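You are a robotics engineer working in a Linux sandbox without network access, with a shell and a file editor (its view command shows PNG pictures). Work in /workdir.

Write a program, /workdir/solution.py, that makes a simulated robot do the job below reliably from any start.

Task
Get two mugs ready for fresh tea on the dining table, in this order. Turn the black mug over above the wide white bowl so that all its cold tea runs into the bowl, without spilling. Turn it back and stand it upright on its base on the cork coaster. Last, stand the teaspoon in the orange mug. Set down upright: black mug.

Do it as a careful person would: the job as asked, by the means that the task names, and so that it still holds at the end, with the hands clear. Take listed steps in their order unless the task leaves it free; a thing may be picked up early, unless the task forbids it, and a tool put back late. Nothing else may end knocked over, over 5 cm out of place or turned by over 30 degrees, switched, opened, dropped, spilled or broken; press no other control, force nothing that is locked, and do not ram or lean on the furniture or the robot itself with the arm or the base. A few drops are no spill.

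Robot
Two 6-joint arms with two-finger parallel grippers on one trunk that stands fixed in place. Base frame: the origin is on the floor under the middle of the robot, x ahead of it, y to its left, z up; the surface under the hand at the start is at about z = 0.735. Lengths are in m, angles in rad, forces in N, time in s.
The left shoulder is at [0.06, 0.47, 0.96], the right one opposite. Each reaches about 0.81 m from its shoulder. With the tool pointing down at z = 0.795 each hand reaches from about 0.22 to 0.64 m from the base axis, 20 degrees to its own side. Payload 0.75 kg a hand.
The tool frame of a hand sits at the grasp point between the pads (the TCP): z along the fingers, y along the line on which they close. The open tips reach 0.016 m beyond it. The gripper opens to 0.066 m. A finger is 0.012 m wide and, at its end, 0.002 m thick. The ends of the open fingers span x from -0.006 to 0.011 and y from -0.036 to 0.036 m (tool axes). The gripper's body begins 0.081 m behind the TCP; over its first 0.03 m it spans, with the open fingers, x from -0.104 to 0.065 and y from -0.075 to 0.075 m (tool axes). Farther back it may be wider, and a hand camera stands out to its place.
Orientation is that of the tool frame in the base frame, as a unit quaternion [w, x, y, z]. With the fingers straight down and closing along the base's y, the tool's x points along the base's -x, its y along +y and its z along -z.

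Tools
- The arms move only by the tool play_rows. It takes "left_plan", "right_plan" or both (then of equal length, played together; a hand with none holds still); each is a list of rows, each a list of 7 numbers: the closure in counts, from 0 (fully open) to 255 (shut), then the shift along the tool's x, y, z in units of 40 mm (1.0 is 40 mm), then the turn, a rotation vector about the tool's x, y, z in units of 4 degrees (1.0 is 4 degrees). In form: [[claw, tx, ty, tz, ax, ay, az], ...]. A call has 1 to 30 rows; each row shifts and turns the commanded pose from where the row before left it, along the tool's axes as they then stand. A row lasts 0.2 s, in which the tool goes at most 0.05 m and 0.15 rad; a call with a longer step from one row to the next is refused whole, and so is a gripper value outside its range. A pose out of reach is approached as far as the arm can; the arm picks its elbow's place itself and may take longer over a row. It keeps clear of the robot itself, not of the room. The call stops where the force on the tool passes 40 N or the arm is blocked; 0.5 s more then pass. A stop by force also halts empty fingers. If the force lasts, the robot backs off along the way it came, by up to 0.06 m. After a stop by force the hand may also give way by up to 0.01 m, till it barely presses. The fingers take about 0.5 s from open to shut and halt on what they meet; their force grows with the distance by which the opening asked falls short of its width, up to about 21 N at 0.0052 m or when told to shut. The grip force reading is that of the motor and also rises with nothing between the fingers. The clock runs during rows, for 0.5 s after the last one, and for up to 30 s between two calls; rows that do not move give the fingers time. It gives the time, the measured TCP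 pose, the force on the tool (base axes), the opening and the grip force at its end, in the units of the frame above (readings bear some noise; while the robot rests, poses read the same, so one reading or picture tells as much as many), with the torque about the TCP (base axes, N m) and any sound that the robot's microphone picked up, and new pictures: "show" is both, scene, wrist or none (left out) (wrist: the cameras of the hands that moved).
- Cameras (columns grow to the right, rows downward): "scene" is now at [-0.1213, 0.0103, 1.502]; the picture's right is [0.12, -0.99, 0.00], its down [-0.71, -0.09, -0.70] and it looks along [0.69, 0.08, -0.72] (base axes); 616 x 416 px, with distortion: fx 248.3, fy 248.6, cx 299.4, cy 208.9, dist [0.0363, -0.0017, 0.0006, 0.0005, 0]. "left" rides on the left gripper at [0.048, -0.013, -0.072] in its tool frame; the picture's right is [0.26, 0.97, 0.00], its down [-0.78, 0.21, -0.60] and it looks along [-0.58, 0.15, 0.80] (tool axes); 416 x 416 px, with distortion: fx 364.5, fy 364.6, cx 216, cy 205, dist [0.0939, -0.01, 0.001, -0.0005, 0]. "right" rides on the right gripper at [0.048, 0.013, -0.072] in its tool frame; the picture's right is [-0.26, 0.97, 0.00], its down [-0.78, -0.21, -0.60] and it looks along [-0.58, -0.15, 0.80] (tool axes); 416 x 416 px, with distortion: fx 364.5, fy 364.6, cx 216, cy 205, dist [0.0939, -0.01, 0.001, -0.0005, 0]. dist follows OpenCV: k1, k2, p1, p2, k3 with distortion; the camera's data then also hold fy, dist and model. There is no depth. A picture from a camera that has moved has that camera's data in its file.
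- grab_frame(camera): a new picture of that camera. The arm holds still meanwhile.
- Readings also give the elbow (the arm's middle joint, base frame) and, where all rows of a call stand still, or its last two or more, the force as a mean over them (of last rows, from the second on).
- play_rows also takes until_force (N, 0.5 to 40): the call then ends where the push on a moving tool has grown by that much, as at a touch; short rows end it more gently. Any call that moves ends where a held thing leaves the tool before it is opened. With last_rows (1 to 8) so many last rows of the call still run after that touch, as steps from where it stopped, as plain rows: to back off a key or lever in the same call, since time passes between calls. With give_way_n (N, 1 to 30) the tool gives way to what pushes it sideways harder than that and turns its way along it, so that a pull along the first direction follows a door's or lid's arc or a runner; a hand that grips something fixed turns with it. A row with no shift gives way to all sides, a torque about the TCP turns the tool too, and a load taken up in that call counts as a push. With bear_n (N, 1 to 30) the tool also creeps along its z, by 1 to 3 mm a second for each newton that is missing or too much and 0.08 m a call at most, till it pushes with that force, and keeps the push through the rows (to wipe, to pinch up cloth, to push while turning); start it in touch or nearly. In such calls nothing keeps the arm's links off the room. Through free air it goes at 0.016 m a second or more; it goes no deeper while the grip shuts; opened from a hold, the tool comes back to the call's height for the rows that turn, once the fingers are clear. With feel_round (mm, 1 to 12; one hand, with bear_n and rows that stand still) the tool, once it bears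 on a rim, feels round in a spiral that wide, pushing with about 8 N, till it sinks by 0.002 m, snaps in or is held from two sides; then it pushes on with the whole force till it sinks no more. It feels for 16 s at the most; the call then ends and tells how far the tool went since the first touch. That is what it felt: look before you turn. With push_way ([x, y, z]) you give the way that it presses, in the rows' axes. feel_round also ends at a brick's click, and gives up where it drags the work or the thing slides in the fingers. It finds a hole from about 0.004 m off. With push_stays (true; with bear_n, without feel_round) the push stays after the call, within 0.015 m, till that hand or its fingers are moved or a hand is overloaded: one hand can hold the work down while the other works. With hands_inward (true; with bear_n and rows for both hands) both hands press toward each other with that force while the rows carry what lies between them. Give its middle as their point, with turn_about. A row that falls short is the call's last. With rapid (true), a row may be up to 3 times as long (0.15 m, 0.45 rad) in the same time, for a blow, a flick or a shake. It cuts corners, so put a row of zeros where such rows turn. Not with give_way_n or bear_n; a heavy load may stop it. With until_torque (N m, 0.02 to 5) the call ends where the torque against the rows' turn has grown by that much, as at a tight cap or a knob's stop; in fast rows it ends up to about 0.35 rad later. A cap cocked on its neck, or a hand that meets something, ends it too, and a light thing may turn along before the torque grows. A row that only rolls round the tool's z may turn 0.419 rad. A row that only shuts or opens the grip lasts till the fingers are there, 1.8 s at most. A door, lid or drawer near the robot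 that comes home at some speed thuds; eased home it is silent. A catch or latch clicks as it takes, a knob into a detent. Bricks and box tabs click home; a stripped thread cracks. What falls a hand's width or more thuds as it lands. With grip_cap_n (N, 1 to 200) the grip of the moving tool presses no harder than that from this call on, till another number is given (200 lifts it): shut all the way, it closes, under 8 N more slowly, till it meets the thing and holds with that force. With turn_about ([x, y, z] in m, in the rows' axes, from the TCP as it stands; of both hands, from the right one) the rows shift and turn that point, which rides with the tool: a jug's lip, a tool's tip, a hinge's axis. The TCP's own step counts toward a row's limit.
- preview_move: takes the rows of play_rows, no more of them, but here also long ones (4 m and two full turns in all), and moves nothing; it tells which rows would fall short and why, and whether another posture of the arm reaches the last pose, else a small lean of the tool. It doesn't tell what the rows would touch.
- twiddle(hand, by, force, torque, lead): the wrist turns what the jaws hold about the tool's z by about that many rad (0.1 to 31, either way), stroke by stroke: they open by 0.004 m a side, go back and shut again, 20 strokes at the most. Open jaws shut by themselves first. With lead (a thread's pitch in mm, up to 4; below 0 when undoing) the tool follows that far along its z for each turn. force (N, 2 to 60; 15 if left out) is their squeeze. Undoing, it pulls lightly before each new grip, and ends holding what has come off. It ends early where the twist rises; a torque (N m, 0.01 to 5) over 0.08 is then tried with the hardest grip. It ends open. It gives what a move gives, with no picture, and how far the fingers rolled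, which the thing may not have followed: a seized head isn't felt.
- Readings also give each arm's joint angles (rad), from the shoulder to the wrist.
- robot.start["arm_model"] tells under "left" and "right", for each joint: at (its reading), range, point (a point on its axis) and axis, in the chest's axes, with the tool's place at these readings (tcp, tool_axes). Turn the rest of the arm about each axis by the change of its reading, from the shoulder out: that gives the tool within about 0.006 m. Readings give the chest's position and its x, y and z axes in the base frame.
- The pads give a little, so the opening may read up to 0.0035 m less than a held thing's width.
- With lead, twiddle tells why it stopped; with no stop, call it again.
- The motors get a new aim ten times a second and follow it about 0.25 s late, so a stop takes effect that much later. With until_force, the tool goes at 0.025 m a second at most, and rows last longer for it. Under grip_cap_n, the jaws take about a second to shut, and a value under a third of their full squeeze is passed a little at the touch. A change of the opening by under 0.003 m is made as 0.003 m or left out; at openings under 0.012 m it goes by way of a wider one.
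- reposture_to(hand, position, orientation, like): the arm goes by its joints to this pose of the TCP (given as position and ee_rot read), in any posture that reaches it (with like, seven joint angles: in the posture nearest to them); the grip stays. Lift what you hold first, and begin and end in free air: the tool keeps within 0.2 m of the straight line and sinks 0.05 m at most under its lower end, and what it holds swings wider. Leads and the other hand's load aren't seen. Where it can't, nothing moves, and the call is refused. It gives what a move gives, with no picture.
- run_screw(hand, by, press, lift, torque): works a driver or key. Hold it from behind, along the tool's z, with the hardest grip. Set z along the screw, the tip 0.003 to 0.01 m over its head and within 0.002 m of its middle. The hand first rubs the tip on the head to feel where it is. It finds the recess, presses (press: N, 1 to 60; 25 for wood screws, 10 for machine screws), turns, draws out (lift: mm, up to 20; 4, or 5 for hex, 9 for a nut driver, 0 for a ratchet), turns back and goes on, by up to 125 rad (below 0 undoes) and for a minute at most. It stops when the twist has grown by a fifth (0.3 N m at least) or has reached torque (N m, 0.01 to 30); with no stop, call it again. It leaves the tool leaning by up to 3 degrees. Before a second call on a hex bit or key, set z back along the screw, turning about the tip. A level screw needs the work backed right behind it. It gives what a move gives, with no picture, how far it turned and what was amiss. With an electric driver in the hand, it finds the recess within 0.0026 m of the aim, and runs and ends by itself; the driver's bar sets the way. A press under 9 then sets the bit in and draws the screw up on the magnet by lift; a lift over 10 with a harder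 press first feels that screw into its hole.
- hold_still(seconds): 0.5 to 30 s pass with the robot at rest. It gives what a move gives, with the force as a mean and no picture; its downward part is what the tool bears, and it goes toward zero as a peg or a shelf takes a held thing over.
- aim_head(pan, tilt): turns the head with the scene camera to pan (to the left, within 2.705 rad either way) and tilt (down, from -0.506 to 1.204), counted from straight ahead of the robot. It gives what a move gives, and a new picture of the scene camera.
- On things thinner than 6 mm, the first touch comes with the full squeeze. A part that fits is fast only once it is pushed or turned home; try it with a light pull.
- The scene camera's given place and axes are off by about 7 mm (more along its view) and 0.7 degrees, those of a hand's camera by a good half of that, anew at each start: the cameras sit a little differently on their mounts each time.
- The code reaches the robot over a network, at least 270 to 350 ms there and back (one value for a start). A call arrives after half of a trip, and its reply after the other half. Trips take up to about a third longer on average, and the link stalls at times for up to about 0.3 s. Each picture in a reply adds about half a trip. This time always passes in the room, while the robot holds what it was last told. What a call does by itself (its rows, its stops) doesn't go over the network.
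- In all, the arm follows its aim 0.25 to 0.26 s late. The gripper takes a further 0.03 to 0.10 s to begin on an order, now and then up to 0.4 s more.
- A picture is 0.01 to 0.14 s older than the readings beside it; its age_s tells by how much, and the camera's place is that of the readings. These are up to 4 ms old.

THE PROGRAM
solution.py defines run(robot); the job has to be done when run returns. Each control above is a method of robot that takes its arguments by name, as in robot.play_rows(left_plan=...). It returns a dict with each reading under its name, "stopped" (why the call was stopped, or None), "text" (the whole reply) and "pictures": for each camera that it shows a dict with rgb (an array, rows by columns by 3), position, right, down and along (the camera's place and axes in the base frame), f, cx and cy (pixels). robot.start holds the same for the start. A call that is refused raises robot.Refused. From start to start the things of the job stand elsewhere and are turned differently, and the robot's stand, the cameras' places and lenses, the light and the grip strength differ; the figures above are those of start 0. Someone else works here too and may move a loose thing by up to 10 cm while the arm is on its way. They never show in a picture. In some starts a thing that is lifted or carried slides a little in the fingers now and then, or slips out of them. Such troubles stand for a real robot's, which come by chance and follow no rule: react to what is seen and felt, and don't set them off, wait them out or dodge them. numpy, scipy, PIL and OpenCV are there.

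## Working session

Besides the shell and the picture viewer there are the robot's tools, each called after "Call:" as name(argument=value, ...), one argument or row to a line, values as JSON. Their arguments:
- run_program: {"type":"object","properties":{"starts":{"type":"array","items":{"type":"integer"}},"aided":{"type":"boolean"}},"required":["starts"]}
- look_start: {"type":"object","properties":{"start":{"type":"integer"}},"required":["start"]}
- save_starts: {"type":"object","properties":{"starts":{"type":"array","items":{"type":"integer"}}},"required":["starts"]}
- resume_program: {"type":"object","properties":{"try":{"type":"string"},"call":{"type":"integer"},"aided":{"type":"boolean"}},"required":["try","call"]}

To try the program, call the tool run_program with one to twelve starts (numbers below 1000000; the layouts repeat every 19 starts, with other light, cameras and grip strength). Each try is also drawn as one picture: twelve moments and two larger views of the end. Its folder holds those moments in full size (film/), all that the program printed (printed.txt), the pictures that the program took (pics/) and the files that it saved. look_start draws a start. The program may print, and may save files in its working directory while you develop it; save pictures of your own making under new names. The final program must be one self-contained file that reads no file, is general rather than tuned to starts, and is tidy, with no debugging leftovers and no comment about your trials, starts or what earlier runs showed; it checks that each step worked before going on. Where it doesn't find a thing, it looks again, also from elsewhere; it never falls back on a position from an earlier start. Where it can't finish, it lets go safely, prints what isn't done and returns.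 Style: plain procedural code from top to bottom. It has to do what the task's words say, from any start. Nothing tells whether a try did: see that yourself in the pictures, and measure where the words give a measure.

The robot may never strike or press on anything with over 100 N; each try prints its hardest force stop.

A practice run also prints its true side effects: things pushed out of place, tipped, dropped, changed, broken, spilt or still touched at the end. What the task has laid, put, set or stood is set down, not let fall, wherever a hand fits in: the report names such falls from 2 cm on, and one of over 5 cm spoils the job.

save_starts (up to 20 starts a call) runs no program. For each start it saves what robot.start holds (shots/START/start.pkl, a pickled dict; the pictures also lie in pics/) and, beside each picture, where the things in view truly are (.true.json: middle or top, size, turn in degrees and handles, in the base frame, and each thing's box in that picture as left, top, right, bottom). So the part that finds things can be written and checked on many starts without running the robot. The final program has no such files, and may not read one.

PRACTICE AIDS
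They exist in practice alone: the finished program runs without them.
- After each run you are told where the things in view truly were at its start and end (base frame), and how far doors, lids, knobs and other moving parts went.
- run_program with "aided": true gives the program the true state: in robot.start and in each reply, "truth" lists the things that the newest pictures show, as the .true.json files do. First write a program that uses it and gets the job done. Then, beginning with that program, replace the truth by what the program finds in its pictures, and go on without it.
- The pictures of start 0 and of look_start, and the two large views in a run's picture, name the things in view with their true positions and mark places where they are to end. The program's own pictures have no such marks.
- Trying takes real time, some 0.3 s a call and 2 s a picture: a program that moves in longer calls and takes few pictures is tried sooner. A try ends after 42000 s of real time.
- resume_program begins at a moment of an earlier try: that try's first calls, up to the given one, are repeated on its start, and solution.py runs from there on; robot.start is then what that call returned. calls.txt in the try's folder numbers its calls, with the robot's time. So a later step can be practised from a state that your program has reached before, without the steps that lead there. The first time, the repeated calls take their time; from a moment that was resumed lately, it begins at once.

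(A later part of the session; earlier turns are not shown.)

```bash
cd /workdir; cat src/b.py
```

```text
# ---------------------------------------------------------------- finding the things

LIGHT, RED, YELLOW, SEEN = range(4)
STEP = 0.001
CLUTTER_AREA = (0.25, 0.95, -0.75, 0.75)

# How each round thing looks. A line holds a feature, a height above the table, the radii of a level
# ring about the thing's axis, a value of the feature that is wrong there, one that is right, and a weight.
LOOKS = {
    "black mug": [(LIGHT, 0.092, 0.036, 0.039, -0.3, -0.9, 2.0), (LIGHT, 0.092, 0.026, 0.033, -1.0, -0.45, 1.5),
                  (LIGHT, 0.092, 0.042, 0.047, -0.9, -0.4, 0.5), (RED, 0.092, 0.0, 0.033, 0.35, 0.18, 1.0),
                  (YELLOW, 0.092, 0.0, 0.033, 0.01, 0.05, 1.5), (LIGHT, 0.01, 0.0, 0.028, -0.4, -0.8, 2.0)],
    "orange mug": [(YELLOW, 0.105, 0.0, 0.037, 0.1, 0.23, 2.0), (RED, 0.105, 0.0, 0.037, 0.15, 0.3, 1.0),
                   (YELLOW, 0.105, 0.045, 0.054, 0.2, 0.05, 1.5), (LIGHT, 0.105, 0.04, 0.043, -0.3, -0.8, 1.0),
                   (YELLOW, 0.04, 0.0, 0.03, 0.04, 0.16, 1.0), (RED, 0.04, 0.0, 0.03, 0.25, 0.4, 1.0)],
    "bowl": [(RED, 0.076, 0.068, 0.085, 0.2, 0.05, 3.0), (LIGHT, 0.076, 0.068, 0.085, -0.9, -0.4, 1.0),
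             (RED, 0.076, 0.0, 0.068, 0.35, 0.2, 2.0), (RED, 0.076, 0.089, 0.1, 0.1, 0.25, 1.0)],
    "coaster": [(YELLOW, 0.006, 0.0, 0.046, 0.06, 0.18, 2.0), (RED, 0.006, 0.0, 0.046, 0.42, 0.3, 1.0),
                (LIGHT, 0.006, 0.0, 0.046, -0.9, -0.5, 1.0), (YELLOW, 0.006, 0.049, 0.06, 0.17, 0.05, 1.5)],
    "tub": [(YELLOW, 0.14, 0.0, 0.06, -0.1, -0.35, 2.0), (YELLOW, 0.14, 0.064, 0.074, -0.35, -0.1, 1.0),
            (YELLOW, 0.0, 0.0, 0.04, -0.1, -0.35, 1.0)],
}

# For each thing: the score at which it counts as found, the hand that has to get to it, and that hand's range.
WANTED = {"black mug": (0.7, "left", 0.72), "orange mug": (0.68, "right", 0.78), "bowl": (0.8, "left", 0.82),
          "coaster": (0.8, "left", 0.72), "teaspoon": (0.28, "right", 0.65), "tub": (0.6, "right", 0.8)}


def around(centre, reach):
    return centre[0] - reach, centre[0] + reach, centre[1] - reach, centre[1] + reach


def grown(area, margin):
    return area[0] - margin, area[1] + margin, area[2] - margin, area[3] + margin


def tall_things():
    return [name for name in ("black mug", "orange mug", "bowl", "tub") if name in S["things"]]


def covered(view, name, at, points):
    """Which points lie, in a view, within the outline of the named round thing standing at `at`."""
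    radius, height = SIZE[name]
    x, y, z = at - view["position"]
    dx, dy, dz = np.moveaxis(points - view["position"], -1, 0)
    nearest = np.clip((x * dx + y * dy) / (dx * dx + dy * dy + 1e-9), np.maximum((z + height) / dz, 0), z / dz)
    return np.hypot(nearest * dx - x, nearest * dy - y) < radius + 0.003


def features_at(views, points, in_the_way=()):
    """Light, red, yellow and whether it is seen, for a 2-D array of points, from the first view that shows each."""
    values = np.zeros(points.shape[:2] + (4,), np.float32)
    for view in views:
        shown = sample(view, view["features"], points)
        for name in in_the_way:
            shown *= 1 - covered(view, name, S["things"][name]["at"], points)[..., None]
        values += (1 - values[..., SEEN:]) * shown
    values[..., :SEEN] /= np.maximum(values[..., SEEN:], 1e-3)
    return values


def mean_under(shape, values, seen):
    """The mean of values under a shape, for each place of the shape. What is hidden counts a little, as one half."""
    shape = (shape / shape.sum()).astype(np.float32)
    weight = np.maximum(seen, 0.25)
    return cv2.filter2D(seen * values + (weight - seen) * 0.5, -1, shape) / cv2.filter2D(weight, -1, shape)


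def best_place(name, scores, points, margin):
    """The point with the highest score, leaving out a margin and what is out of the hand's range."""
    _, hand, limit = WANTED[name]
    scores, points = scores[margin:-margin, margin:-margin], points[margin:-margin, margin:-margin]
    scores = np.where(np.hypot(points[..., 0] - SHOULDER[hand][0], points[..., 1] - SHOULDER[hand][1]) < limit, scores, -1)
    best = np.unravel_index(scores.argmax(), scores.shape)
    return dict(at=points[best].copy(), score=scores[best])


def find_round(name, views, area, floor):
    """The place that looks most like the named round thing standing at the height floor, with a score from 0 to 1."""
    margin = round(max(line[3] for line in LOOKS[name]) / STEP)
    radii = np.hypot(*np.mgrid[-margin:margin + 1, -margin:margin + 1]) * STEP
    points = plane(grown(area, margin * STEP), floor, STEP)
    in_the_way = tall_things() if name == "coaster" else ()
    layers = {z: features_at(views, points + UP * z, in_the_way) for z in {line[1] for line in LOOKS[name]}}
    total = 0
    for feature, z, inner, outer, wrong, right, weight in LOOKS[name]:
        fits = np.clip((layers[z][..., feature] - wrong) / (right - wrong), 0.02, 1)
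        total = total + weight * np.log(mean_under((radii >= inner) & (radii <= outer), fits, layers[z][..., SEEN]))
    return best_place(name, np.exp(total / sum(line[-1] for line in LOOKS[name])), points, margin)


def find_handle(views, at):
    """The direction of the black mug's handle: where its loop would cover dark pixels beside the body."""
    loop = np.array([[0.047, 0.077], [0.057, 0.078], [0.067, 0.075], [0.073, 0.066], [0.073, 0.055], [0.07, 0.044], [0.063, 0.033], [0.051, 0.025]])
    angles = rad(np.arange(-180, 180, 4))
    ways = np.array([heading(a) for a in angles])
    points = at + ways[:, None] * loop[:, :1] + UP * loop[:, 1:]
    dark, total = 0.3, 1.0
    for view in views:
        values = features_at([view], points)
        counts = values[..., SEEN] * (1 - covered(view, "black mug", at, points))
        dark = dark + (counts * np.clip((-0.25 - values[..., LIGHT]) / 0.5, 0, 1) * (values[..., RED] < 0.4)).sum(1)
        total = total + counts.sum(1)
    return angles[ndimage.gaussian_filter1d(dark / total, 1, mode="wrap").argmax()]


def handle_width(along):
    """The width of the teaspoon's handle at a distance from the spoon's middle toward its bowl."""
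    return np.interp(along, [-0.06, 0.027], [0.0146, 0.0066])


def spoon_shapes(angle, step):
    """The teaspoon's outline with its bowl toward angle, and the bands to its left and right."""
    count = round(0.08 / step)
    x, y = np.mgrid[-count:count + 1, -count:count + 1] * step
    along, across = x * np.cos(angle) + y * np.sin(angle), y * np.cos(angle) - x * np.sin(angle)
    handle = np.maximum(abs(across) - handle_width(along) / 2, abs(along + 0.02) - 0.049)
    distance = np.minimum(handle, (np.hypot((along - 0.048) / 0.021, across / 0.0145) - 1) * 0.016)
    inside = np.clip(0.5 - distance / step, 0, 1) * np.where(along < 0.027, 1, 0.7)
    band = np.clip(0.5 + (0.004 - abs(distance - 0.006)) / step, 0, 1)
    return [(shape / shape.sum()).astype(np.float32) for shape in (inside, band * (across >= 0), band * (across <= 0))]


def square(reach, step):
    return np.ones((2 * round(reach / step) + 1,) * 2)


def unlike_cloth(values, white, step):
    """How much each point differs from the squares of its colour around it, from 0 to 1. Shadows on red count little."""
    look, seen = values[..., :SEEN], values[..., SEEN]
    least, most = cv2.erode(white, square(0.002, step)), cv2.dilate(white, square(0.002, step))
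    scale = np.dstack([0.15 + 0.75 * least, np.ones_like(white), np.full_like(white, 1.5)])
    unlike = 0
    for _ in range(2):
        means = []
        for weight in ((1 - most) * np.exp(6 * np.minimum(look[..., RED], 0.8)), least):
            sums = cv2.GaussianBlur(np.dstack([look, np.ones_like(white)]) * (weight * seen * (1.02 - unlike))[..., None], (0, 0), 0.025 / step)
            means.append(sums[..., :SEEN] / (sums[..., SEEN:] + 1e-6))
        from_red, to_white = (look - means[0]) * scale, (means[1] - means[0]) * scale
        blend = np.clip((from_red * to_white).sum(-1) / ((to_white ** 2).sum(-1) + 1e-6), least, most)
        unlike = np.clip(np.linalg.norm(from_red - blend[..., None] * to_white, axis=-1) / 0.2 - 0.25, 0, 1)
    return cv2.morphologyEx(unlike * (seen > 0.5), cv2.MORPH_CLOSE, square(0.006, step))


def match_spoon(views, area, step, angles, trust=0.0):
    """The best place and direction for the teaspoon: neither cloth nor red within its outline, and bare cloth on both sides.

    The trust is added to the score in the middle of the area, and fades around it.
    """
    margin, height = round(0.08 / step), 0.007
    table = plane(grown(area, margin * step), TABLE, step)
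    points = table + UP * height
    bonus = trust * (1 - ((table - table.mean((0, 1))) ** 2).sum(-1) / 0.018 ** 2)
    steel, foreign, total = 0, 0.0005, 0.01
    for view in views:
        values = features_at([view], points, tall_things())
        values[..., SEEN] = cv2.erode(values[..., SEEN], square(0.004, step))
        light, red, yellow, seen = values.transpose(2, 0, 1)
        rays = (points - view["position"]).astype(np.float32)
        distance = np.linalg.norm(rays, axis=-1)
        weight = seen * view["f"] / 250 / distance * (-rays[..., 2] / distance) ** 3
        white = whiteness(points - rays * height / rays[..., 2:]).astype(np.float32)
        unlike, redness = unlike_cloth(values, white, step), np.clip((red - 0.27) / 0.25, 0, 1)
        not_cloth = np.max([unlike, (-light - 0.9) / 0.4, (yellow - 0.08) / 0.1, cv2.erode(white, square(0.002, step)) * (red - 0.22) / 0.2], 0)
        steel = steel + weight * ((1 - redness) * (1.3 * unlike - 0.3) - redness)
        foreign, total = foreign + weight * np.minimum(not_cloth, 1), total + weight
    steel, foreign = (steel / total).astype(np.float32), (foreign / total).astype(np.float32)
    places = []
    for angle in angles:
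        inside, left, right = spoon_shapes(angle, step)
        beside = np.maximum(cv2.filter2D(foreign, -1, left), cv2.filter2D(foreign, -1, right))
        scores = cv2.filter2D(steel, -1, inside) - 1.3 * beside + bonus
        places.append(dict(best_place("teaspoon", scores, table, margin), angle=angle))
    return max(places, key=lambda place: place["score"])


def find_spoon(views, area):
    """The teaspoon's best place. Where it was last seen, a glimpse of it is enough."""
    guesses = [(match_spoon(views, area, 0.002, rad(np.arange(0, 360, 6))), 0.0), (S["things"].get("teaspoon"), 0.16)]
    places = [match_spoon(views, around(guess["at"], 0.012), STEP, guess["angle"] + rad(np.arange(-6, 6.1)), trust)
              for guess, trust in guesses if guess]
    return max(places, key=lambda place: place["score"])


def find(name, views, near=False):
    """Look for a thing in the views, near its last place or anywhere. Remember and return it, or None."""
    last = S["things"].get(name, dict(at=UP * TABLE))["at"]
    area = around(last, 0.13) if near else WORK_AREA
    thing = find_spoon(views, area) if name == "teaspoon" else find_round(name, views, area, last[2])
    expected = np.linalg.norm(thing["at"] - last) < 0.025
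    if thing["score"] < WANTED[name][0] * (0.86 if expected else 1):
        return None
    if name == "black mug":
        thing["angle"] = find_handle(views, thing["at"])
    S["things"][name] = thing
    return thing


def map_clutter(view):
    """For each centimetre of the table, the distance to the nearest large dark thing that isn't part of the job."""
    values = features_at([view], plane(CLUTTER_AREA, TABLE, 0.01), tall_things())
    dark = (values[..., LIGHT] < -0.35) & (values[..., SEEN] > 0.5)
    large = ndimage.binary_opening(ndimage.binary_closing(dark), np.hypot(*np.mgrid[-4:5, -4:5]) < 4.6)
    S["clutter"] = ndimage.distance_transform_edt(~large) * 0.01 if large.any() else np.ones(large.shape)


def mug_outlines(eye, bases, ups):
    """Points on the outline that the black mug shows to an eye, and outward normals, for each of many poses."""
    radius, height = SIZE["black mug"]
    side = np.cross(ups, eye - bases)
    side /= np.linalg.norm(side, axis=1, keepdims=True)
    axes = np.stack([side, np.cross(side, ups), ups], 1)
    arc = [(np.cos(angle), np.sin(angle)) for angle in rad(np.arange(10, 171, 10))]
    wall = [(s, z) for s in (-1, 1) for z in np.linspace(0.01, height - 0.005, 10)]
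    points = ([[0.036 * c, 0.036 * s, 0.002] for c, s in arc] + [[radius * c, -radius * s, height] for c, s in arc]
              + [[radius * s, 0, z] for s, z in wall])
    normals = [[c, 0.7 * s, -0.7 * s] for c, s in arc] + [[c, -0.7 * s, 0.7 * s] for c, s in arc] + [[s, 0, 0] for s, _ in wall]
    return bases[:, None] + np.array(points) @ axes, np.array(normals) @ axes


def match_held_mug(views, pivot, base, up):
    """The turn about the pivot, and the new place of its base, that fit the held mug to its dark outline."""
    images = [cv2.GaussianBlur(np.log(view["rgb"][..., 0].astype(np.float32) + 25), (0, 0), 0.6) for view in views]
    spread = np.array([0.2, 0.2, 1e-6, 0.004, 0.004, 0.004])
    noise, best = np.random.default_rng(0), np.zeros(6)
    for scale, gap in ((1, 0.006), (0.5, 0.004), (0.25, 0.004), (0.1, 0.004)):
        trials = best + np.r_[np.zeros((1, 6)), noise.normal(size=(3000, 6))] * spread * scale
        turns = to_matrix(trials[:, :3])
        bases = pivot + turns @ (base - pivot) + trials[:, 3:]
        score = -0.004 * ((trials / spread) ** 2).sum(1)
        for view, image in zip(views, images):
            points, normals = mug_outlines(view["position"], bases, turns @ up)
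            outside, inside = points + gap * normals, points - gap * normals
            contrast = np.clip(sample(view, image, outside) - sample(view, image, inside), -0.2, 0.7)
            seen = sample(view, view["clear"], outside) * sample(view, view["clear"], inside)
            score += (seen * contrast + (1 - seen) * 0.3).mean(1)
        i = score.argmax()
        best = trials[i]
    return turns[i], bases[i]


def shows_tea(views, at):
    """Whether the bottom of the white bowl at `at` is brown."""
    values = features_at(views, plane(around(at, 0.025), TABLE + 0.02, 0.002))
    return ((values[..., YELLOW] > 0.11) * values[..., SEEN]).sum() > 0.25 * values[..., SEEN].sum()


def shows_spoon(before, after, at):
    """Whether a handle has come to lean on the rim of the orange mug at `at`, between two views from one place."""
    line = np.linspace([0.026, 0.085], [0.044, 0.125], 9)
    points = at + np.array([heading(angle) for angle in rad(np.arange(0, 360, 4))])[:, None] * line[:, :1] + UP * line[:, 1:]
    old, new = features_at([before], points), features_at([after], points)
    change = np.minimum(abs(new - old)[..., :SEEN].sum(-1), 0.6) * old[..., SEEN] * new[..., SEEN]
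    return change.mean(1).max() > 0.3
```

```bash
cd /workdir; cat src/c.py
```

```text
# ---------------------------------------------------------------- moving

def play(hand, poses):
    """Command a hand through poses, given as its readings would give them."""
    arm = S[hand]
    p, R = arm["aim"]
    rows, aims = [], []
    for p2, R2 in poses:
        turn = to_vector(R.T @ R2)
        count = int(max(np.linalg.norm(p2 - p) / 0.045, np.linalg.norm(turn) / 0.14)) + 1
        for i in range(count):
            shift = (R @ to_matrix(turn * i / count)).T @ (p2 - p) / count
            rows.append([arm["claw"]] + np.r_[shift / 0.04, turn / count / rad(4)].tolist())
            aims.append((p + (p2 - p) * (i + 1) / count, R @ to_matrix(turn * (i + 1) / count)))
        p, R = p2, R2
    for i in range(0, len(rows), 30):
        call("play_rows", **{hand + "_plan": rows[i:i + 30]})
        if S["reply"]["stopped"]:
            arm.update(aim=read_pose(hand), sag=np.zeros(6), lean=np.zeros(6))
            raise RuntimeError(f"the {hand} arm was stopped ({S['reply']['stopped']})")
        arm["aim"] = aims[i:i + 30][-1]


def set_claw(hand, claw):
    S[hand]["claw"] = claw
    play(hand, [S[hand]["aim"]] * 3)


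def follow(hand, path, learn=True):
    """Take the joints along a path, commanding ahead of it by their sag and play. The sag is learnt at the end."""
    arm = S[hand]
    before, poses = joints(hand), []
    for q in path:
        arm["lean"] = np.clip(arm["lean"] + (q - before) / 0.005, -1, 1)
        poses.append(forward(hand, np.clip(q - arm["offset"] + arm["sag"] + PLAY * arm["lean"], LOWEST + 0.02, HIGHEST - 0.02)))
        before = q
    play(hand, poses)
    if learn:
        arm["sag"] = np.clip(arm["sag"] + np.clip(path[-1] - joints(hand), -0.03, 0.03), -0.09, 0.09)


def relax(hand):
    """Stop pushing, and stay in place."""
    S[hand]["lean"] = np.zeros(6)
    follow(hand, [joints(hand)], learn=False)


def joint_path(hand, poses):
    """The joint angles for a list of poses, without jumps from the present ones."""
    path = [joints(hand)]
    for p, R in poses:
        path.append(path[-1] + wrap(joints_for(hand, p, R) - path[-1]))
    return path[1:]


def between(start, end, speed):
    """Poses on the straight way from one pose to another, speed (m) or a tenth of a radian apart."""
    (p, R), (p2, R2) = start, end
    turn = to_vector(R.T @ R2)
    count = int(max(np.linalg.norm(p2 - p) / speed, np.linalg.norm(turn) / 0.1)) + 1
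    return [(p + (p2 - p) * t, R @ to_matrix(turn * t)) for t in np.arange(1, count + 1) / count]


def bearing(hand, at):
    return np.arctan2(at[1] - SHOULDER[hand][1], at[0] - SHOULDER[hand][0])


def wrist_from_shoulder(hand, p, R):
    return p - R[:, 2] * HAND - S[hand]["shift"] - SHOULDER[hand]


def reach_of(hand, p, R):
    return np.linalg.norm(wrist_from_shoulder(hand, p, R))


def within_reach(hand, p, R, limit=EASY_REACH):
    """The position p, drawn level toward the shoulder until the wrist is within the limit."""
    wrist = wrist_from_shoulder(hand, p, R)
    level = np.hypot(wrist[0], wrist[1])
    excess = max(0, level - np.sqrt(max(limit ** 2 - wrist[2] ** 2, 0.01)))
    return p - np.r_[wrist[:2], 0] / level * excess


def above(hand, p, R, height):
    """The position at a height above p, drawn in where the arm would have to stretch farther than for p."""
    return within_reach(hand, p + UP * height, R, max(EASY_REACH, reach_of(hand, p, R)))


def go_straight(hand, p, R, speed=0.025, within=0.01):
    """Move in a straight line, and make up for what the soft joints fall short."""
    path = joint_path(hand, between(pose(hand), (p, R), speed))
    follow(hand, path)
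    for _ in range(3):
        if np.linalg.norm(pose(hand)[0] - p) < within:
            break
        follow(hand, path[-1:])


def turn_joints(hand, end, step=0.06):
    """Turn all joints evenly to the given angles, by at most step in each row."""
    start = joints(hand)
    follow(hand, np.linspace(start, end, int(abs(end - start).max() / step) + 2)[1:])


def swing(hand, p, R):
    """Go to a pose by turning the joints; for long ways high above the table."""
    turn_joints(hand, joints_for(hand, p, R), 0.12)


def rise(hand, height):
    p, R = pose(hand)
    if p[2] < height - 0.015:
        go_straight(hand, above(hand, p, R, height - p[2]), R, 0.02, 0.02)


def lower_to_touch(hand, p, R, beyond):
    """Go down in short steps toward a pose, and at most beyond it, until the hand is held up and its push grows."""
    free = 8.0
    for z in np.arange(pose(hand)[0][2] - 0.0025, p[2] - beyond, -0.0025):
        before = pose(hand)[0][2]
        follow(hand, joint_path(hand, [(np.r_[p[:2], z], R)]), learn=False)
        push = S["reply"][hand + "_ft_force"][2]
        if before - pose(hand)[0][2] > 0.0015:
            free = min(push, 9.0)
        elif push > free + 3.5:
            relax(hand)
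            return
    raise RuntimeError(f"the {hand} hand did not touch down")


def loaded(hand):
    return len(S[hand]["load"]) > 0


def grips(hand):
    """Whether the shut fingers bear on something."""
    return 0.002 < opening(hand) < 0.02 and S["reply"][hand + "_grasp_force"] > 8


def check_grip(hand):
    if not grips(hand):
        raise RuntimeError(f"the {hand} hand has no grip")


def release(hand, way):
    """Open the fingers half way, and move off."""
    S[hand]["load"] = NOTHING
    set_claw(hand, 130)
    p, R = pose(hand)
    go_straight(hand, p + way, R, 0.012, 0.03)


def park(hand):
    """Take a hand up and out of the scene camera's view. The mug stays upright, and an empty hand opens."""
    rise(hand, 1.0)
    if hand == "left" and loaded(hand):
        turn_joints(hand, np.r_[0, joints(hand)[1:]])
    else:
        S[hand]["claw"] = 255 if loaded(hand) else 0
        swing(hand, SHOULDER[hand] + [0.21, 0.0, 0.19], tool_axes(0, np.pi / 2))


def watch(hand, at):
    """Point the empty hand's camera at a place, from that hand's own side."""
    azimuth = bearing(hand, at)
    R = tool_axes(azimuth, rad(72))
    out = np.clip(np.linalg.norm((at - SHOULDER[hand])[:2]) - 0.38, 0.2, 0.42)
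    rise(hand, 1.0)
    swing(hand, SHOULDER[hand] + out * heading(azimuth) + UP * 0.055, R)


# ---------------------------------------------------------------- rating poses

def clearance(balls, ignore=None):
    """How far each sphere is from the mugs and the bowl on the table, and from the robot's own platform."""
    x, y, z, r = np.moveaxis(balls, -1, 0)
    gap = np.maximum(x - 0.18, z - 0.84)
    for name in tall_things():
        if name != ignore:
            at, (radius, height) = S["things"][name]["at"], SIZE[name]
            aside = np.hypot(x - at[0], y - at[1]) - radius - (0.04 if "mug" in name else 0)
            over = z - at[2] - height
            gap = np.minimum(gap, np.where((aside > 0) & (over > 0), np.hypot(aside, over), np.maximum(aside, over)))
    return gap - r


def crowding(p, R, ignore=None, width=0.035):
    """A cost for a hand coming near anything. The clutter's height isn't known, so it is taken to widen upward."""
    balls = placed(hand_balls(width), p, R)
    cells = (balls[:, :2] - CLUTTER_AREA[::2]).T / 0.01
    overhang = 0.28 * np.minimum(balls[:, 2] - TABLE, 0.25)
    clutter = ndimage.map_coordinates(S["clutter"], cells, order=1, mode="nearest") - balls[:, 3] - overhang
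    gap = min(clearance(balls, ignore).min(), (balls[8:, 2] - balls[8:, 3]).min() - TABLE)
    return (max(0, 0.025 - gap) / 0.008) ** 2 + (max(0, 0.04 - clutter.min()) / 0.035) ** 2


def strain(hand, p, R, limit=EASY_REACH):
    """A cost for an arm stretched beyond the limit, a straight wrist and joints near their ends."""
    q = joints_for(hand, p, R) - S[hand]["offset"]
    room = np.minimum(q - LOWEST, HIGHEST - q).min()
    return ((max(0, reach_of(hand, p, R) - limit) / 0.012) ** 2 + (max(0, rad(25) - q[4]) / rad(4)) ** 2
            + (max(0, rad(12) - room) / rad(2)) ** 2)
```

```bash
cd /workdir; cat src/d.py
```

```text
# ---------------------------------------------------------------- looking

def search(name):
    """Find a thing: with the scene camera, again with the hands out of the way, then from elsewhere."""
    thing = find(name, [scene_view()])
    if not thing:
        for hand in HANDS:
            park(hand)
        for pan in (0.3, -0.3, 0.0):
            call("aim_head", pan=pan, tilt=0.87)
            thing = find(name, [scene_view()]) or thing
    for hand in (WANTED[name][1], OTHER[WANTED[name][1]]):
        if not thing and not loaded(hand):
            for x, y in ((0.3, 0.3), (0.3, 0.08), (0.45, 0.05), (0.45, 0.22)):
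                swing(hand, np.array([x, -SENSE[hand] * y, 1.06]), tool_axes(0, rad(105)))
                thing = find(name, [wrist_view(hand)])
                if thing:
                    break
            park(hand)
    if not thing:
        raise RuntimeError(f"the {name} was not found")
    return thing


def place_of(name):
    return (S["things"].get(name) or search(name))["at"]


def still_there(name, views, shift, turn=np.pi):
    """Look at a thing again, note its place, and tell whether that is the same as before."""
    before = S["things"][name]
    now = find(name, views, near=True) or find(name, views)
    if not now:
        del S["things"][name]
        raise RuntimeError(f"the {name} is out of sight")
    return np.linalg.norm(now["at"] - before["at"]) <= shift and abs(wrap(now.get("angle", 0) - before.get("angle", 0))) <= turn


def survey():
    if not align_to_cloth(picture_of("scene"), 3):
        raise RuntimeError("the squares of the tablecloth were not found")
    for hand in HANDS:
        wrist_view(hand)
        park(hand)
    call("aim_head", pan=0.0, tilt=0.87)
    for name in ("bowl", "black mug", "orange mug", "coaster", "teaspoon"):
        search(name)
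    view = scene_view()
    find("tub", [view])
    map_clutter(view)


# ---------------------------------------------------------------- holding the black mug

PINCH_PITCH = rad(65)
PINCH_DEPTH = 0.027


def pinch_pose(at, azimuth, side):
    """The left hand's pose with the rim of the mug at `at` between its fingers; side 1 is the mug's left."""
    R = tool_axes(azimuth, PINCH_PITCH, np.pi)
    tip = at + side * 0.036 * heading(azimuth + np.pi / 2) + 0.008 * heading(azimuth) + UP * (SIZE["black mug"][1] - PINCH_DEPTH)
    return tip - R @ FINGERTIP, R


def pinch_azimuths(at, side):
    """The wrist has the roll to turn the mug over only if the hand points off the arm's plane, away from the pinch."""
    return bearing("left", at) - side * rad(np.arange(15, 165, 5))


def choose_pinch(mug):
    options = []
    for side in (1, -1):
        for azimuth in pinch_azimuths(mug["at"], side):
            p, R = pinch_pose(mug["at"], azimuth, side)
            handle = abs(wrap(mug["angle"] - azimuth - side * np.pi / 2))
            cost = strain("left", p, R, EASY_REACH - 0.01) + crowding(p, R, "black mug") + (2.5 if side < 0 else 0)
            cost += (max(0, rad(70) - handle) / rad(10)) ** 2 + (max(0, handle - rad(115)) / rad(35)) ** 2
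            cost += (abs(wrap(azimuth - bearing("left", mug["at"]))) / rad(100)) ** 2
            options.append((cost, azimuth, side))
    return min(options)[1:]


def note_hold(base, up, handle):
    """Remember how the mug sits in the left hand, from the place of its base and the ways of its axis and handle."""
    p, R = pose("left")
    base, up, handle = R.T @ (base - p), R.T @ up, R.T @ handle
    S["hold"].update(base=base, up=up, handle=handle)
    S["left"]["load"] = np.array([np.r_[base + up * 0.026, 0.047], np.r_[base + up * 0.066, 0.047],
                                  np.r_[base + up * 0.05 + handle * 0.052, 0.03]])


def mug_tilt(R):
    """How far the held mug is from upright when the left hand has the axes R."""
    return np.arccos(np.clip((R @ S["hold"]["up"])[2], -1, 1))


def measure_hold(views):
    """See how the mug has swung and slid in the fingers."""
    hold, (p, R) = S["hold"], pose("left")
    turn, base = match_held_mug(views, p + R @ FINGERTIP / 2, p + R @ hold["base"], R @ hold["up"])
    note_hold(base, turn @ R @ hold["up"], turn @ R @ hold["handle"])


def pick_up_mug():
    search("black mug")
    for _ in range(5):
        mug = S["things"]["black mug"]
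        azimuth, side = choose_pinch(mug)
        p, R = pinch_pose(mug["at"], azimuth, side)
        rise("left", 0.95)
        swing("left", above("left", p, R, 0.15), R)
        if still_there("black mug", both_views("left"), 0.012, rad(12)):
            mug = S["things"]["black mug"]
            p, R = pinch_pose(mug["at"], azimuth, side)
            go_straight("left", p + UP * 0.05, R, within=0.004)
            if still_there("black mug", both_views("left"), 0.008):
                break
    else:
        raise RuntimeError("the black mug does not stay in one place")
    at = S["things"]["black mug"]["at"]
    p, R = pinch_pose(at, azimuth, side)
    S["left"]["claw"] = 130
    go_straight("left", p + UP * 0.04, R, within=0.003)
    go_straight("left", p, R, 0.008, 0.005)
    set_claw("left", 255)
    check_grip("left")
    S["hold"] = dict(side=side, taken_from=at)
    note_hold(at, UP, heading(mug["angle"]))
    del S["things"]["black mug"]
    S["left"]["sag"][1] -= rad(1)
    p, R = pose("left")
    go_straight("left", p + UP * 0.04, R, 0.01, 0.008)
    check_grip("left")


def carry(p, R):
    """Bring the upright mug to a pose, its base well above the bowl's rim on the way."""
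    height = TABLE + 0.2
    limit = max(EASY_REACH, reach_of("left", p, R))
    rise("left", height)
    check_grip("left")
    poses = between(pose("left"), (np.r_[p[:2], max(p[2], height)], R), 0.025)
    follow("left", joint_path("left", [(within_reach("left", p2, R2, limit), R2) for p2, R2 in poses]))
    check_grip("left")
    go_straight("left", p, R, 0.02, 0.006)
    check_grip("left")


# ---------------------------------------------------------------- emptying the black mug

def pour_poses(bowl, azimuth, early, reach):
    """Poses that turn the mug over with its lip above the bowl, the mug's tilt in each, and their cost.

    The hand rolls by half a turn while it swings from pointing down to pointing up. The more of that
    swing comes early, the farther the lip gets. While the tea runs, the arm may stretch to reach.
    """
    hold, (radius, height) = S["hold"], SIZE["black mug"]
    balls = np.r_[hand_balls(0.006), S["left"]["load"]]
    heights = np.arange(0.82, 1.12, 0.004)
    axes, places, tilts, limits = [], [], [], []
    for t in np.linspace(0, 1, 49):
        pitch = np.interp(t, [0, 0.3, 0.65, 1], [PINCH_PITCH, PINCH_PITCH * (0.8 - 0.4 * early), 0, rad(-48)])
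        R = tool_axes(azimuth, pitch, np.pi + hold["side"] * np.pi * t)
        up, tilt = R @ hold["up"], mug_tilt(R)
        limit = np.interp(tilt, rad([20, 50, 85, 115]), [EASY_REACH, reach, reach, EASY_REACH])
        lip = R @ hold["base"] + up * height + up * (radius * up[2] + 0.008) / max(np.sin(tilt), 0.6)
        p = within_reach("left", np.r_[bowl[:2] - lip[:2], 0.92], R, limit)
        trial = placed(balls, np.r_[p[:2], 0], R) + heights[:, None, None] * np.r_[UP, 0]
        gaps = np.minimum(clearance(trial), trial[..., 2] - trial[..., 3] - TABLE - 0.015).min(1)
        places.append(np.r_[bowl[:2] - lip[:2], heights[np.argmax(gaps > 0.026)]])
        axes.append(R)
        tilts.append(tilt)
        limits.append(limit)
    places = np.array(places)
    places[:, 2] = ndimage.gaussian_filter1d(ndimage.maximum_filter1d(places[:, 2], 3), 1.5, mode="nearest")

    # The shoulder must keep off its stop, and it may only sink: it is too weak to lift the stretched arm.
    poses, miss, shoulder = [], 0, HIGHEST[1] - rad(8)
    for place, R, tilt, limit in list(zip(places, axes, tilts, limits))[::-1]:
        p = within_reach("left", place, R, limit)
        while joints_for("left", p, R)[1] > shoulder + rad(0.05):
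            p = within_reach("left", p + 0.001 * (UP - heading(bearing("left", p))), R, limit)
        shoulder = joints_for("left", p, R)[1]
        if rad(55) < tilt < rad(125):
            miss = max(miss, np.linalg.norm((p - place)[:2]))
        poses.insert(0, (p, R))
    cost = (max(0, miss - 0.02) / 0.012) ** 2 + (reach - EASY_REACH) / 0.006 + early
    return poses, np.maximum.accumulate(tilts), cost + max(strain("left", p, R, reach) for p, R in poses)


def choose_pour(bowl):
    options = [pour_poses(bowl, bearing("left", bowl) - S["hold"]["side"] * rad(off), early, EASY_REACH + more)
               for off in (20, 25, 30, 40) for early in (0, 1) for more in (0, 0.015, 0.03)]
    return min(options, key=lambda option: option[2])[:2]


def tip_mug(path, tilts, angle, rate):
    """Tip the mug on along the planned joint angles, up to an angle and by rate in each row."""
    now, angle = mug_tilt(pose("left")[1]), min(angle, tilts[-1])
    angles = np.linspace(now, angle, int(abs(angle - now) / rate) + 2)[1:]
    stretch = np.stack([np.interp(angles, tilts, joint) for joint in path.T], 1)
    stretch[:, 1] = np.maximum.accumulate(np.maximum(stretch[:, 1], joints("left")[1]))
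    follow("left", stretch)
    check_grip("left")


def turn_back(path):
    """Turn the mug upright with the arm drawn in. The hand is folded back to relieve the shoulder while that lifts."""
    q = joints("left")
    wrists = path[abs(path[:, 5] - q[5]).argmin()::-1, 3:]
    drawn_in = path[0, :3] + rad([0, -13, 13])
    if q[1] > path[0, 1]:
        turn_joints("left", np.r_[q[:4], rad(115), q[5]])
        turn_joints("left", np.r_[drawn_in[0], drawn_in[1] - rad(2), q[2] - rad(1), wrists[0]])
    follow("left", np.c_[np.linspace(joints("left")[:3], drawn_in, len(wrists) + 1)[1:], wrists])
    check_grip("left")


def begin_pouring():
    """Bring the mug over the bowl, and tip it as far as the tea stays in."""
    watch("right", place_of("bowl"))
    for _ in range(4):
        poses, tilts = choose_pour(S["things"]["bowl"]["at"])
        path = np.array([joints_for("left", p, R) for p, R in poses])
        carry(*poses[0])
        if still_there("bowl", both_views("right"), 0.012):
            tip_mug(path, tilts, rad(25), rad(3))
            if still_there("bowl", both_views("right"), 0.02):
                S["hold"]["pour"] = path, tilts, [(45, 3), (80, 1.3), (112, 1.3), (140, 3.5), (180, 3.5)]
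                return
    raise RuntimeError("the bowl does not stay in one place")


def finish_pouring():
    """Go through the stages (an angle and a rate, in degrees) that are left, and turn the mug back."""
    path, tilts, stages = S["hold"]["pour"]
    while stages:
        tip_mug(path, tilts, *rad(stages[0]))
        stages.pop(0)
    call("hold_still", seconds=1.5)
    turn_back(path)
    del S["hold"]["pour"]


def empty_mug():
    if not loaded("left"):
        pick_up_mug()
    if "pour" not in S["hold"]:
        begin_pouring()
    finish_pouring()
    if not shows_tea(both_views("right"), S["things"]["bowl"]["at"]):
        raise RuntimeError("no tea shows in the bowl")


# ---------------------------------------------------------------- standing the black mug on the coaster

def stand_pose(at, azimuth, share):
    """The left hand's pose that stands the mug at `at`, making up for that share of its tilt in the fingers."""
    R = tool_axes(azimuth, PINCH_PITCH, np.pi)
    R = to_matrix(share * np.cross(R @ S["hold"]["up"], UP)) @ R
    return at + UP * 0.036 * np.sin(mug_tilt(R)) - R @ S["hold"]["base"], R


def choose_stand(at):
    options = []
    for i, azimuth in enumerate(pinch_azimuths(at, S["hold"]["side"])[:18]):
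        for share in (1, 0.75, 0.5, 0.25, 0):
            p, R = stand_pose(at, azimuth, share)
            gap = clearance(placed(S["left"]["load"], p, R)).min()
            cost = strain("left", p, R, 0.555) + crowding(p, R) + (max(0, 0.02 - gap) / 0.008) ** 2
            options.append((cost + (mug_tilt(R) / rad(7)) ** 2 + 0.02 * i, azimuth, share))
    return min(options)[1:]


def set_mug_down(at, azimuth, share):
    p, R = stand_pose(at, azimuth, share)
    go_straight("left", p + UP * 0.018, R, 0.015, 0.003)
    check_grip("left")
    lower_to_touch("left", p, R, 0.025)
    S["things"]["black mug"] = dict(at=at)
    release("left", UP * 0.06)


def put_mug_on_coaster():
    watch("right", place_of("coaster"))
    for _ in range(4):
        top = S["things"]["coaster"]["at"] + UP * SIZE["coaster"][1]
        p, R = stand_pose(top, *choose_stand(top))
        carry(above("left", p, R, 0.11), R)
        views = both_views("right")
        measure_hold(views)
        if still_there("coaster", views, 0.012):
            azimuth, share = choose_stand(top)
            p, R = stand_pose(top, azimuth, share)
            go_straight("left", above("left", p, R, 0.11), R)
            go_straight("left", p + UP * 0.045, R, 0.015, 0.005)
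            check_grip("left")
            views = both_views("right")
            measure_hold(views)
            if still_there("coaster", views, 0.012):
                return set_mug_down(S["things"]["coaster"]["at"] + UP * SIZE["coaster"][1], azimuth, share)
    raise RuntimeError("the coaster does not stay in one place")


def stand_mug():
    for tolerance in (0.011, 0.015, 0.022):
        if not loaded("left"):
            pick_up_mug()
        put_mug_on_coaster()
        park("left")
        views = both_views("right")
        still_there("black mug", views, tolerance)
        find("coaster", views)
        if np.linalg.norm((S["things"]["black mug"]["at"] - S["things"]["coaster"]["at"])[:2]) < tolerance:
            return
    raise RuntimeError("the black mug is not on the middle of the coaster")
```

```bash
cd /workdir; cat src/e.py; cat src/dev.py; cat d2.py
```

```text
# ---------------------------------------------------------------- standing the teaspoon in the orange mug

HANDLE_END = 0.016 - SPOON_HALF


def spoon_grip_pose(spoon, along, lean, roll):
    """The right hand's pose with its fingertips on the table, for a grip: a place along the spoon, a lean and a roll."""
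    R = tool_axes(spoon["angle"], np.pi / 2 - lean, roll)
    tip = spoon["at"] + heading(spoon["angle"]) * along + UP * 0.006 * abs(np.sin(lean))
    return tip - R @ FINGERTIP, R


def spoon_in_hand(spoon, p, R):
    """The tip of the spoon's bowl and the spoon's direction, in the frame of the hand that takes it."""
    way = heading(spoon["angle"])
    return dict(tip=R.T @ (spoon["at"] + way * SPOON_HALF + UP * 0.007 - p), way=R.T @ way)


def fit_for_mug(grip):
    """Only a hand that holds the handle's end and leans back can reach the spoon down to the mug's floor."""
    along, lean, _ = grip
    return along == HANDLE_END and lean > 0


def choose_insertion(held):
    """A cost, and the right hand's pose that holds the spoon a little aslant in the orange mug, down at its floor."""
    at = S["things"]["orange mug"]["at"]
    lean = np.arcsin(held["way"][2])
    options = []
    for azimuth in bearing("right", at) + rad(np.arange(-90, 31, 10)):
        for slant in rad([12, 20]):
            R = tool_axes(azimuth, lean + slant, 0 if held["way"][0] > 0 else np.pi)
            p = at + UP * 0.01 - heading(azimuth) * 0.05 * np.tan(slant) - R @ held["tip"]
            cost = sum(strain("right", p + UP * z, R) + crowding(p + UP * z, R, "orange mug", 0.02) for z in (0, 0.12))
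            options.append((cost + ((lean + slant - rad(40)) / rad(20)) ** 2, p, R))
    return min(options, key=lambda option: option[0])


def descent_cost(spoon, grip):
    """A cost for the open right hand coming down to a grip on the spoon."""
    p, R = spoon_grip_pose(spoon, *grip)
    stages = [(p, 0.04), (p + UP * 0.04, 0.066), (p + UP * 0.14, 0.066), (above("right", p, R, 0.28), 0.066)]
    return max(strain("right", p2, R) for p2, _ in stages) + max(crowding(p2, R, width=width) for p2, width in stages)


def choose_spoon_grip(spoon):
    """The best grip. One that is not fit for the mug costs a detour, and one that failed at this place costs more."""
    failed = [grip for at, grip in S["tried"] if np.linalg.norm(at - spoon["at"]) < 0.02]
    options = [(along, lean, roll) for along in (HANDLE_END, -0.03, -0.01, 0.012)
               for lean in rad([-35, -20, -5, 5, 15, 25, 35]) for roll in (0, np.pi)]
    onward = {grip: choose_insertion(spoon_in_hand(spoon, *spoon_grip_pose(spoon, *grip)))[0]
              for grip in options if fit_for_mug(grip)}
    detour = min(onward.values()) + 3
    costs = [descent_cost(spoon, grip) + (grip[1] / rad(30)) ** 4 + onward.get(grip, detour) + failed.count(grip) for grip in options]
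    return options[np.argmin(costs)]


def choose_free_place():
    """A place where the held spoon can be laid down and then taken by the end of its handle."""
    grip, taken_from = S["spoon"]["grip"], S["spoon"]["taken_from"]
    options = []
    for at in plane((0.32, 0.45, -0.42, -0.1), TABLE, 0.04).reshape(-1, 3):
        for turn in rad([0, -45, 45, -90, 90, -135, 135, 180]):
            place = dict(at=at, angle=taken_from["angle"] + turn)
            outline = np.array([np.r_[at + heading(place["angle"]) * along, 0.015] for along in (-0.06, 0, 0.06)])
            if clearance(outline).min() > 0.02:
                cost = descent_cost(place, grip) + min(descent_cost(place, (HANDLE_END, rad(20), roll)) for roll in (0, np.pi))
                options.append((cost + 0.3 * abs(turn) + 3 * np.linalg.norm(at - taken_from["at"]), place))
    return min(options, key=lambda option: option[0], default=(0, taken_from))[1]


def pick_up_spoon():
    search("teaspoon")
    for _ in range(5):
        spoon = S["things"]["teaspoon"]
        grip = choose_spoon_grip(spoon)
        S["tried"].append((spoon["at"], grip))
        p, R = spoon_grip_pose(spoon, *grip)
        rise("right", 1.02)
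        swing("right", above("right", p, R, 0.28), R)
        wrist_view("right")
        go_straight("right", p + UP * 0.14, R)
        if still_there("teaspoon", both_views("right"), 0.012, rad(15)):
            p, R = spoon_grip_pose(S["things"]["teaspoon"], *grip)
            go_straight("right", p + UP * 0.04, R, within=0.004)
            if still_there("teaspoon", both_views("right"), 0.012, rad(10)):
                break
    else:
        raise RuntimeError("the teaspoon does not stay in one place")
    spoon = S["things"]["teaspoon"]
    p, R = spoon_grip_pose(spoon, *grip)
    S["right"]["claw"] = 110
    go_straight("right", p + UP * 0.008, R, 0.01, 0.003)
    lower_to_touch("right", p, R, 0.02)
    set_claw("right", 255)
    if abs(opening("right") - handle_width(grip[0])) > 0.0022:
        raise RuntimeError("the fingers have not shut on the teaspoon's handle")
    S["tried"].clear()
    held = S["spoon"] = dict(spoon_in_hand(spoon, *pose("right")), grip=grip, taken_from=spoon)
    S["right"]["load"] = np.array([np.r_[held["tip"] - held["way"] * back, 0.015] for back in np.linspace(0.015, 0.115, 5)])
    go_straight("right", p + UP * 0.05, R, 0.01)
    check_grip("right")


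def lay_spoon_down(place):
    p, R = spoon_grip_pose(place, *S["spoon"]["grip"])
    rise("right", 1.03)
    swing("right", above("right", p, R, 0.28), R)
    go_straight("right", p + UP * 0.04, R)
    go_straight("right", p + UP * 0.01, R, 0.01, 0.004)
    check_grip("right")
    lower_to_touch("right", p, R, 0.02)
    S["things"]["teaspoon"] = place
    release("right", UP * 0.06)
    park("right")


def stand_spoon():
    park("right")
    watch("left", search("orange mug")["at"])
    before = wrist_view("left")
    for _ in range(3):
        if not loaded("right"):
            pick_up_spoon()
        if fit_for_mug(S["spoon"]["grip"]):
            break
        lay_spoon_down(choose_free_place())
    else:
        raise RuntimeError("there is no room to take the teaspoon by its handle")
    for _ in range(4):
        rise("right", 1.03)
        check_grip("right")
        _, p, R = choose_insertion(S["spoon"])
        swing("right", within_reach("right", p + UP * 0.19 - R[:, 2] * [0.08, 0.08, 0], R), R)
        go_straight("right", p + UP * 0.125, R, within=0.004)
        check_grip("right")
        if still_there("orange mug", both_views("left"), 0.006):
            break
    else:
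        raise RuntimeError("the orange mug does not stay in one place")
    go_straight("right", p + UP * 0.05, R, 0.012, 0.004)
    go_straight("right", p, R, 0.008, 0.004)
    check_grip("right")
    release("right", -R[:, 2] * 0.07 + UP * 0.01)
    park("right")
    if not shows_spoon(before, wrist_view("left"), S["things"]["orange mug"]["at"]):
        raise RuntimeError("the teaspoon does not show in the orange mug")


# ---------------------------------------------------------------- the job

def recover():
    """After a trouble: keep what is still firmly held, and take the empty hands up."""
    call("hold_still", seconds=1.5)
    for hand in HANDS:
        relax(hand)
        if not (loaded(hand) and grips(hand)):
            S[hand]["load"] = NOTHING
            set_claw(hand, min(S[hand]["claw"], 110))
    for hand in HANDS:
        if not loaded(hand):
            park(hand)


def put_everything_down():
    """Put what is still held back where it was taken from, and take the hands away."""
    recover()
    if loaded("left"):
        if "pour" in S["hold"]:
            finish_pouring()
        at = S["hold"]["taken_from"]
        azimuth, share = choose_stand(at)
        p, R = stand_pose(at, azimuth, share)
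        carry(above("left", p, R, 0.11), R)
        set_mug_down(at, azimuth, share)
        park("left")
    if loaded("right"):
        lay_spoon_down(S["spoon"]["taken_from"])


def attempt(step):
    """Do a step, and after a trouble begin it again. Tell whether it got done."""
    for tries in range(8):
        try:
            if tries:
                recover()
            step()
            return True
        except (RuntimeError, S["robot"].Refused) as trouble:
            print("Trouble:", trouble)
    return False


def run(robot):
    begin(robot)
    steps = [(survey, "find the things"), (empty_mug, "empty the black mug into the bowl"),
             (stand_mug, "stand the black mug on the coaster"), (stand_spoon, "stand the teaspoon in the orange mug")]
    while steps and attempt(steps[0][0]):
        steps.pop(0)
    if not attempt(put_everything_down):
        print("The hands could not be taken away.")
    print("Not done: " + "; ".join(words for _, words in steps) if steps else "The job is done.")


import pickle, sys, copy, traceback
_run = run
class _Spy:
    def __init__(s, robot):
        s._r = robot; s.start = robot.start; s.Refused = robot.Refused; s.log = [dict(name='start', kw={}, r=robot.start, where='')]
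    def __getattr__(s, name):
        f = getattr(s._r, name)
        def call(**kw):
            fr = sys._getframe(2); names = []
            while fr and fr.f_code.co_name != 'run': names.append(f'{fr.f_code.co_name}'); fr = fr.f_back
            st = {k: copy.deepcopy(S[k]) for k in ("things", "hold", "origin", "spoon", "clutter") if k in S}
            for h in HANDS: st[h] = {k: copy.deepcopy(v) for k, v in S[h].items() if k not in ('camera', 'brightest', 'sightings')}
            r = f(**kw)
            s.log.append(dict(name=name, kw=kw, r=r, S=st, where='>'.join(names[::-1])))
            return r
        return call
def run(robot):
    spy = _Spy(robot)
    try: _run(spy)
    except Exception: traceback.print_exc(file=sys.stdout)
    finally:
        print('calls', len(spy.log), 't', S['reply'].get('t'))
        pickle.dump(spy.log, open('log.pkl', 'wb'))
exec(open('d1.py').read()+''.join(open(f'src/{c}.py').read() for c in 'cde'))
import copy,glob
from mont import mont
D=np.degrees
def load(d): return pickle.load(open(glob.glob(f'runs/{d}*')[0]+'/log.pkl','rb'))
def restore(L,i):
    """state as it was when reply i came in"""
    begin(Fake(L[0]['r'])); st=copy.deepcopy(L[min(i+1,len(L)-1)]['S'])
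    for h in HANDS: S[h].update(st.pop(h))
    S.update(st); r={}
    for l in L[:i+1]: r={**r,**l['r']}
    S['reply']=r
def listing(L,a=1,b=None):
    for i,l in list(enumerate(L))[a:b]:
        restore(L,i); h='right' if 'right_plan' in l['kw'] else 'left'; p,R=pose(h); r=S['reply']
        print(i,f"{r['t']:.1f}",l['name'][:4],l['kw'].get('camera',len(l['kw'].get(h+'_plan',[]))),l['where'].replace('>follow>play','').replace('>picture_of',''),h[0],p*1e3,'w',r[h+'_grip_width'],'F',np.array(r[h+'_ft_force']),'sag',D(S[h]['sag']),r['stopped'] or '')
def pics(L,sel=None,cams=('scene','left','right'),cols=5):
    ims=[]
    for i,l in enumerate(L):
        if sel is not None and i not in sel: continue
        for c in cams:
            p=l['r'].get('pictures',{}).get(c)
            if p:
                im=p['rgb'][...,::-1].copy()
                if c=='scene': im=cv2.resize(im[50:330,160:440],(416,416))
                cv2.putText(im,f"{i} {l['where'].split('>')[0]}",(3,15),0,.5,(0,255,0),1); ims.append(im)
    mont(ims,cols,'v/m.png')
def moves(L,tol=.003):
    last={}
    for i,l in enumerate(L):
        if not l['r'].get('truth'): continue
        for n,t in truth(l['r']).items():
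            c=np.array(t['centre'])
            if n in last and n not in('coffee mug',) and np.linalg.norm(c-last[n][1])>tol: print('   moved',n,'between',last[n][0],i,(c-last[n][1])*1e3,'yaw',last[n][2],t['yaw'],l['where'])
            last[n]=(i,c,t['yaw'])
def inhand(L):
    T0=truth(L[0]['r'])
    for i,l in enumerate(L):
        if i==0 or not l['r'].get('truth') or 'hold' not in l['S'] or len(l['S']['left']['load'])==0: continue
        t=truth(l['r']).get('coffee mug')
        if not t: continue
        restore(L,i); p,R=pose('left'); off=np.r_[S['things']['bowl']['at'][:2]-true_at(T0,'bowl'),0]
        print('   ',i,l['where'].split('>')[0],'centre',R.T@(t['centre']+off-p)*1e3,'handle',R.T@(t['handles'][0]+off-p)*1e3,'tilt',t['tilt'],'model',D(np.arccos((R@S['hold']['up'])[2])).round(),'low',t['foot_top_z'][0])
```

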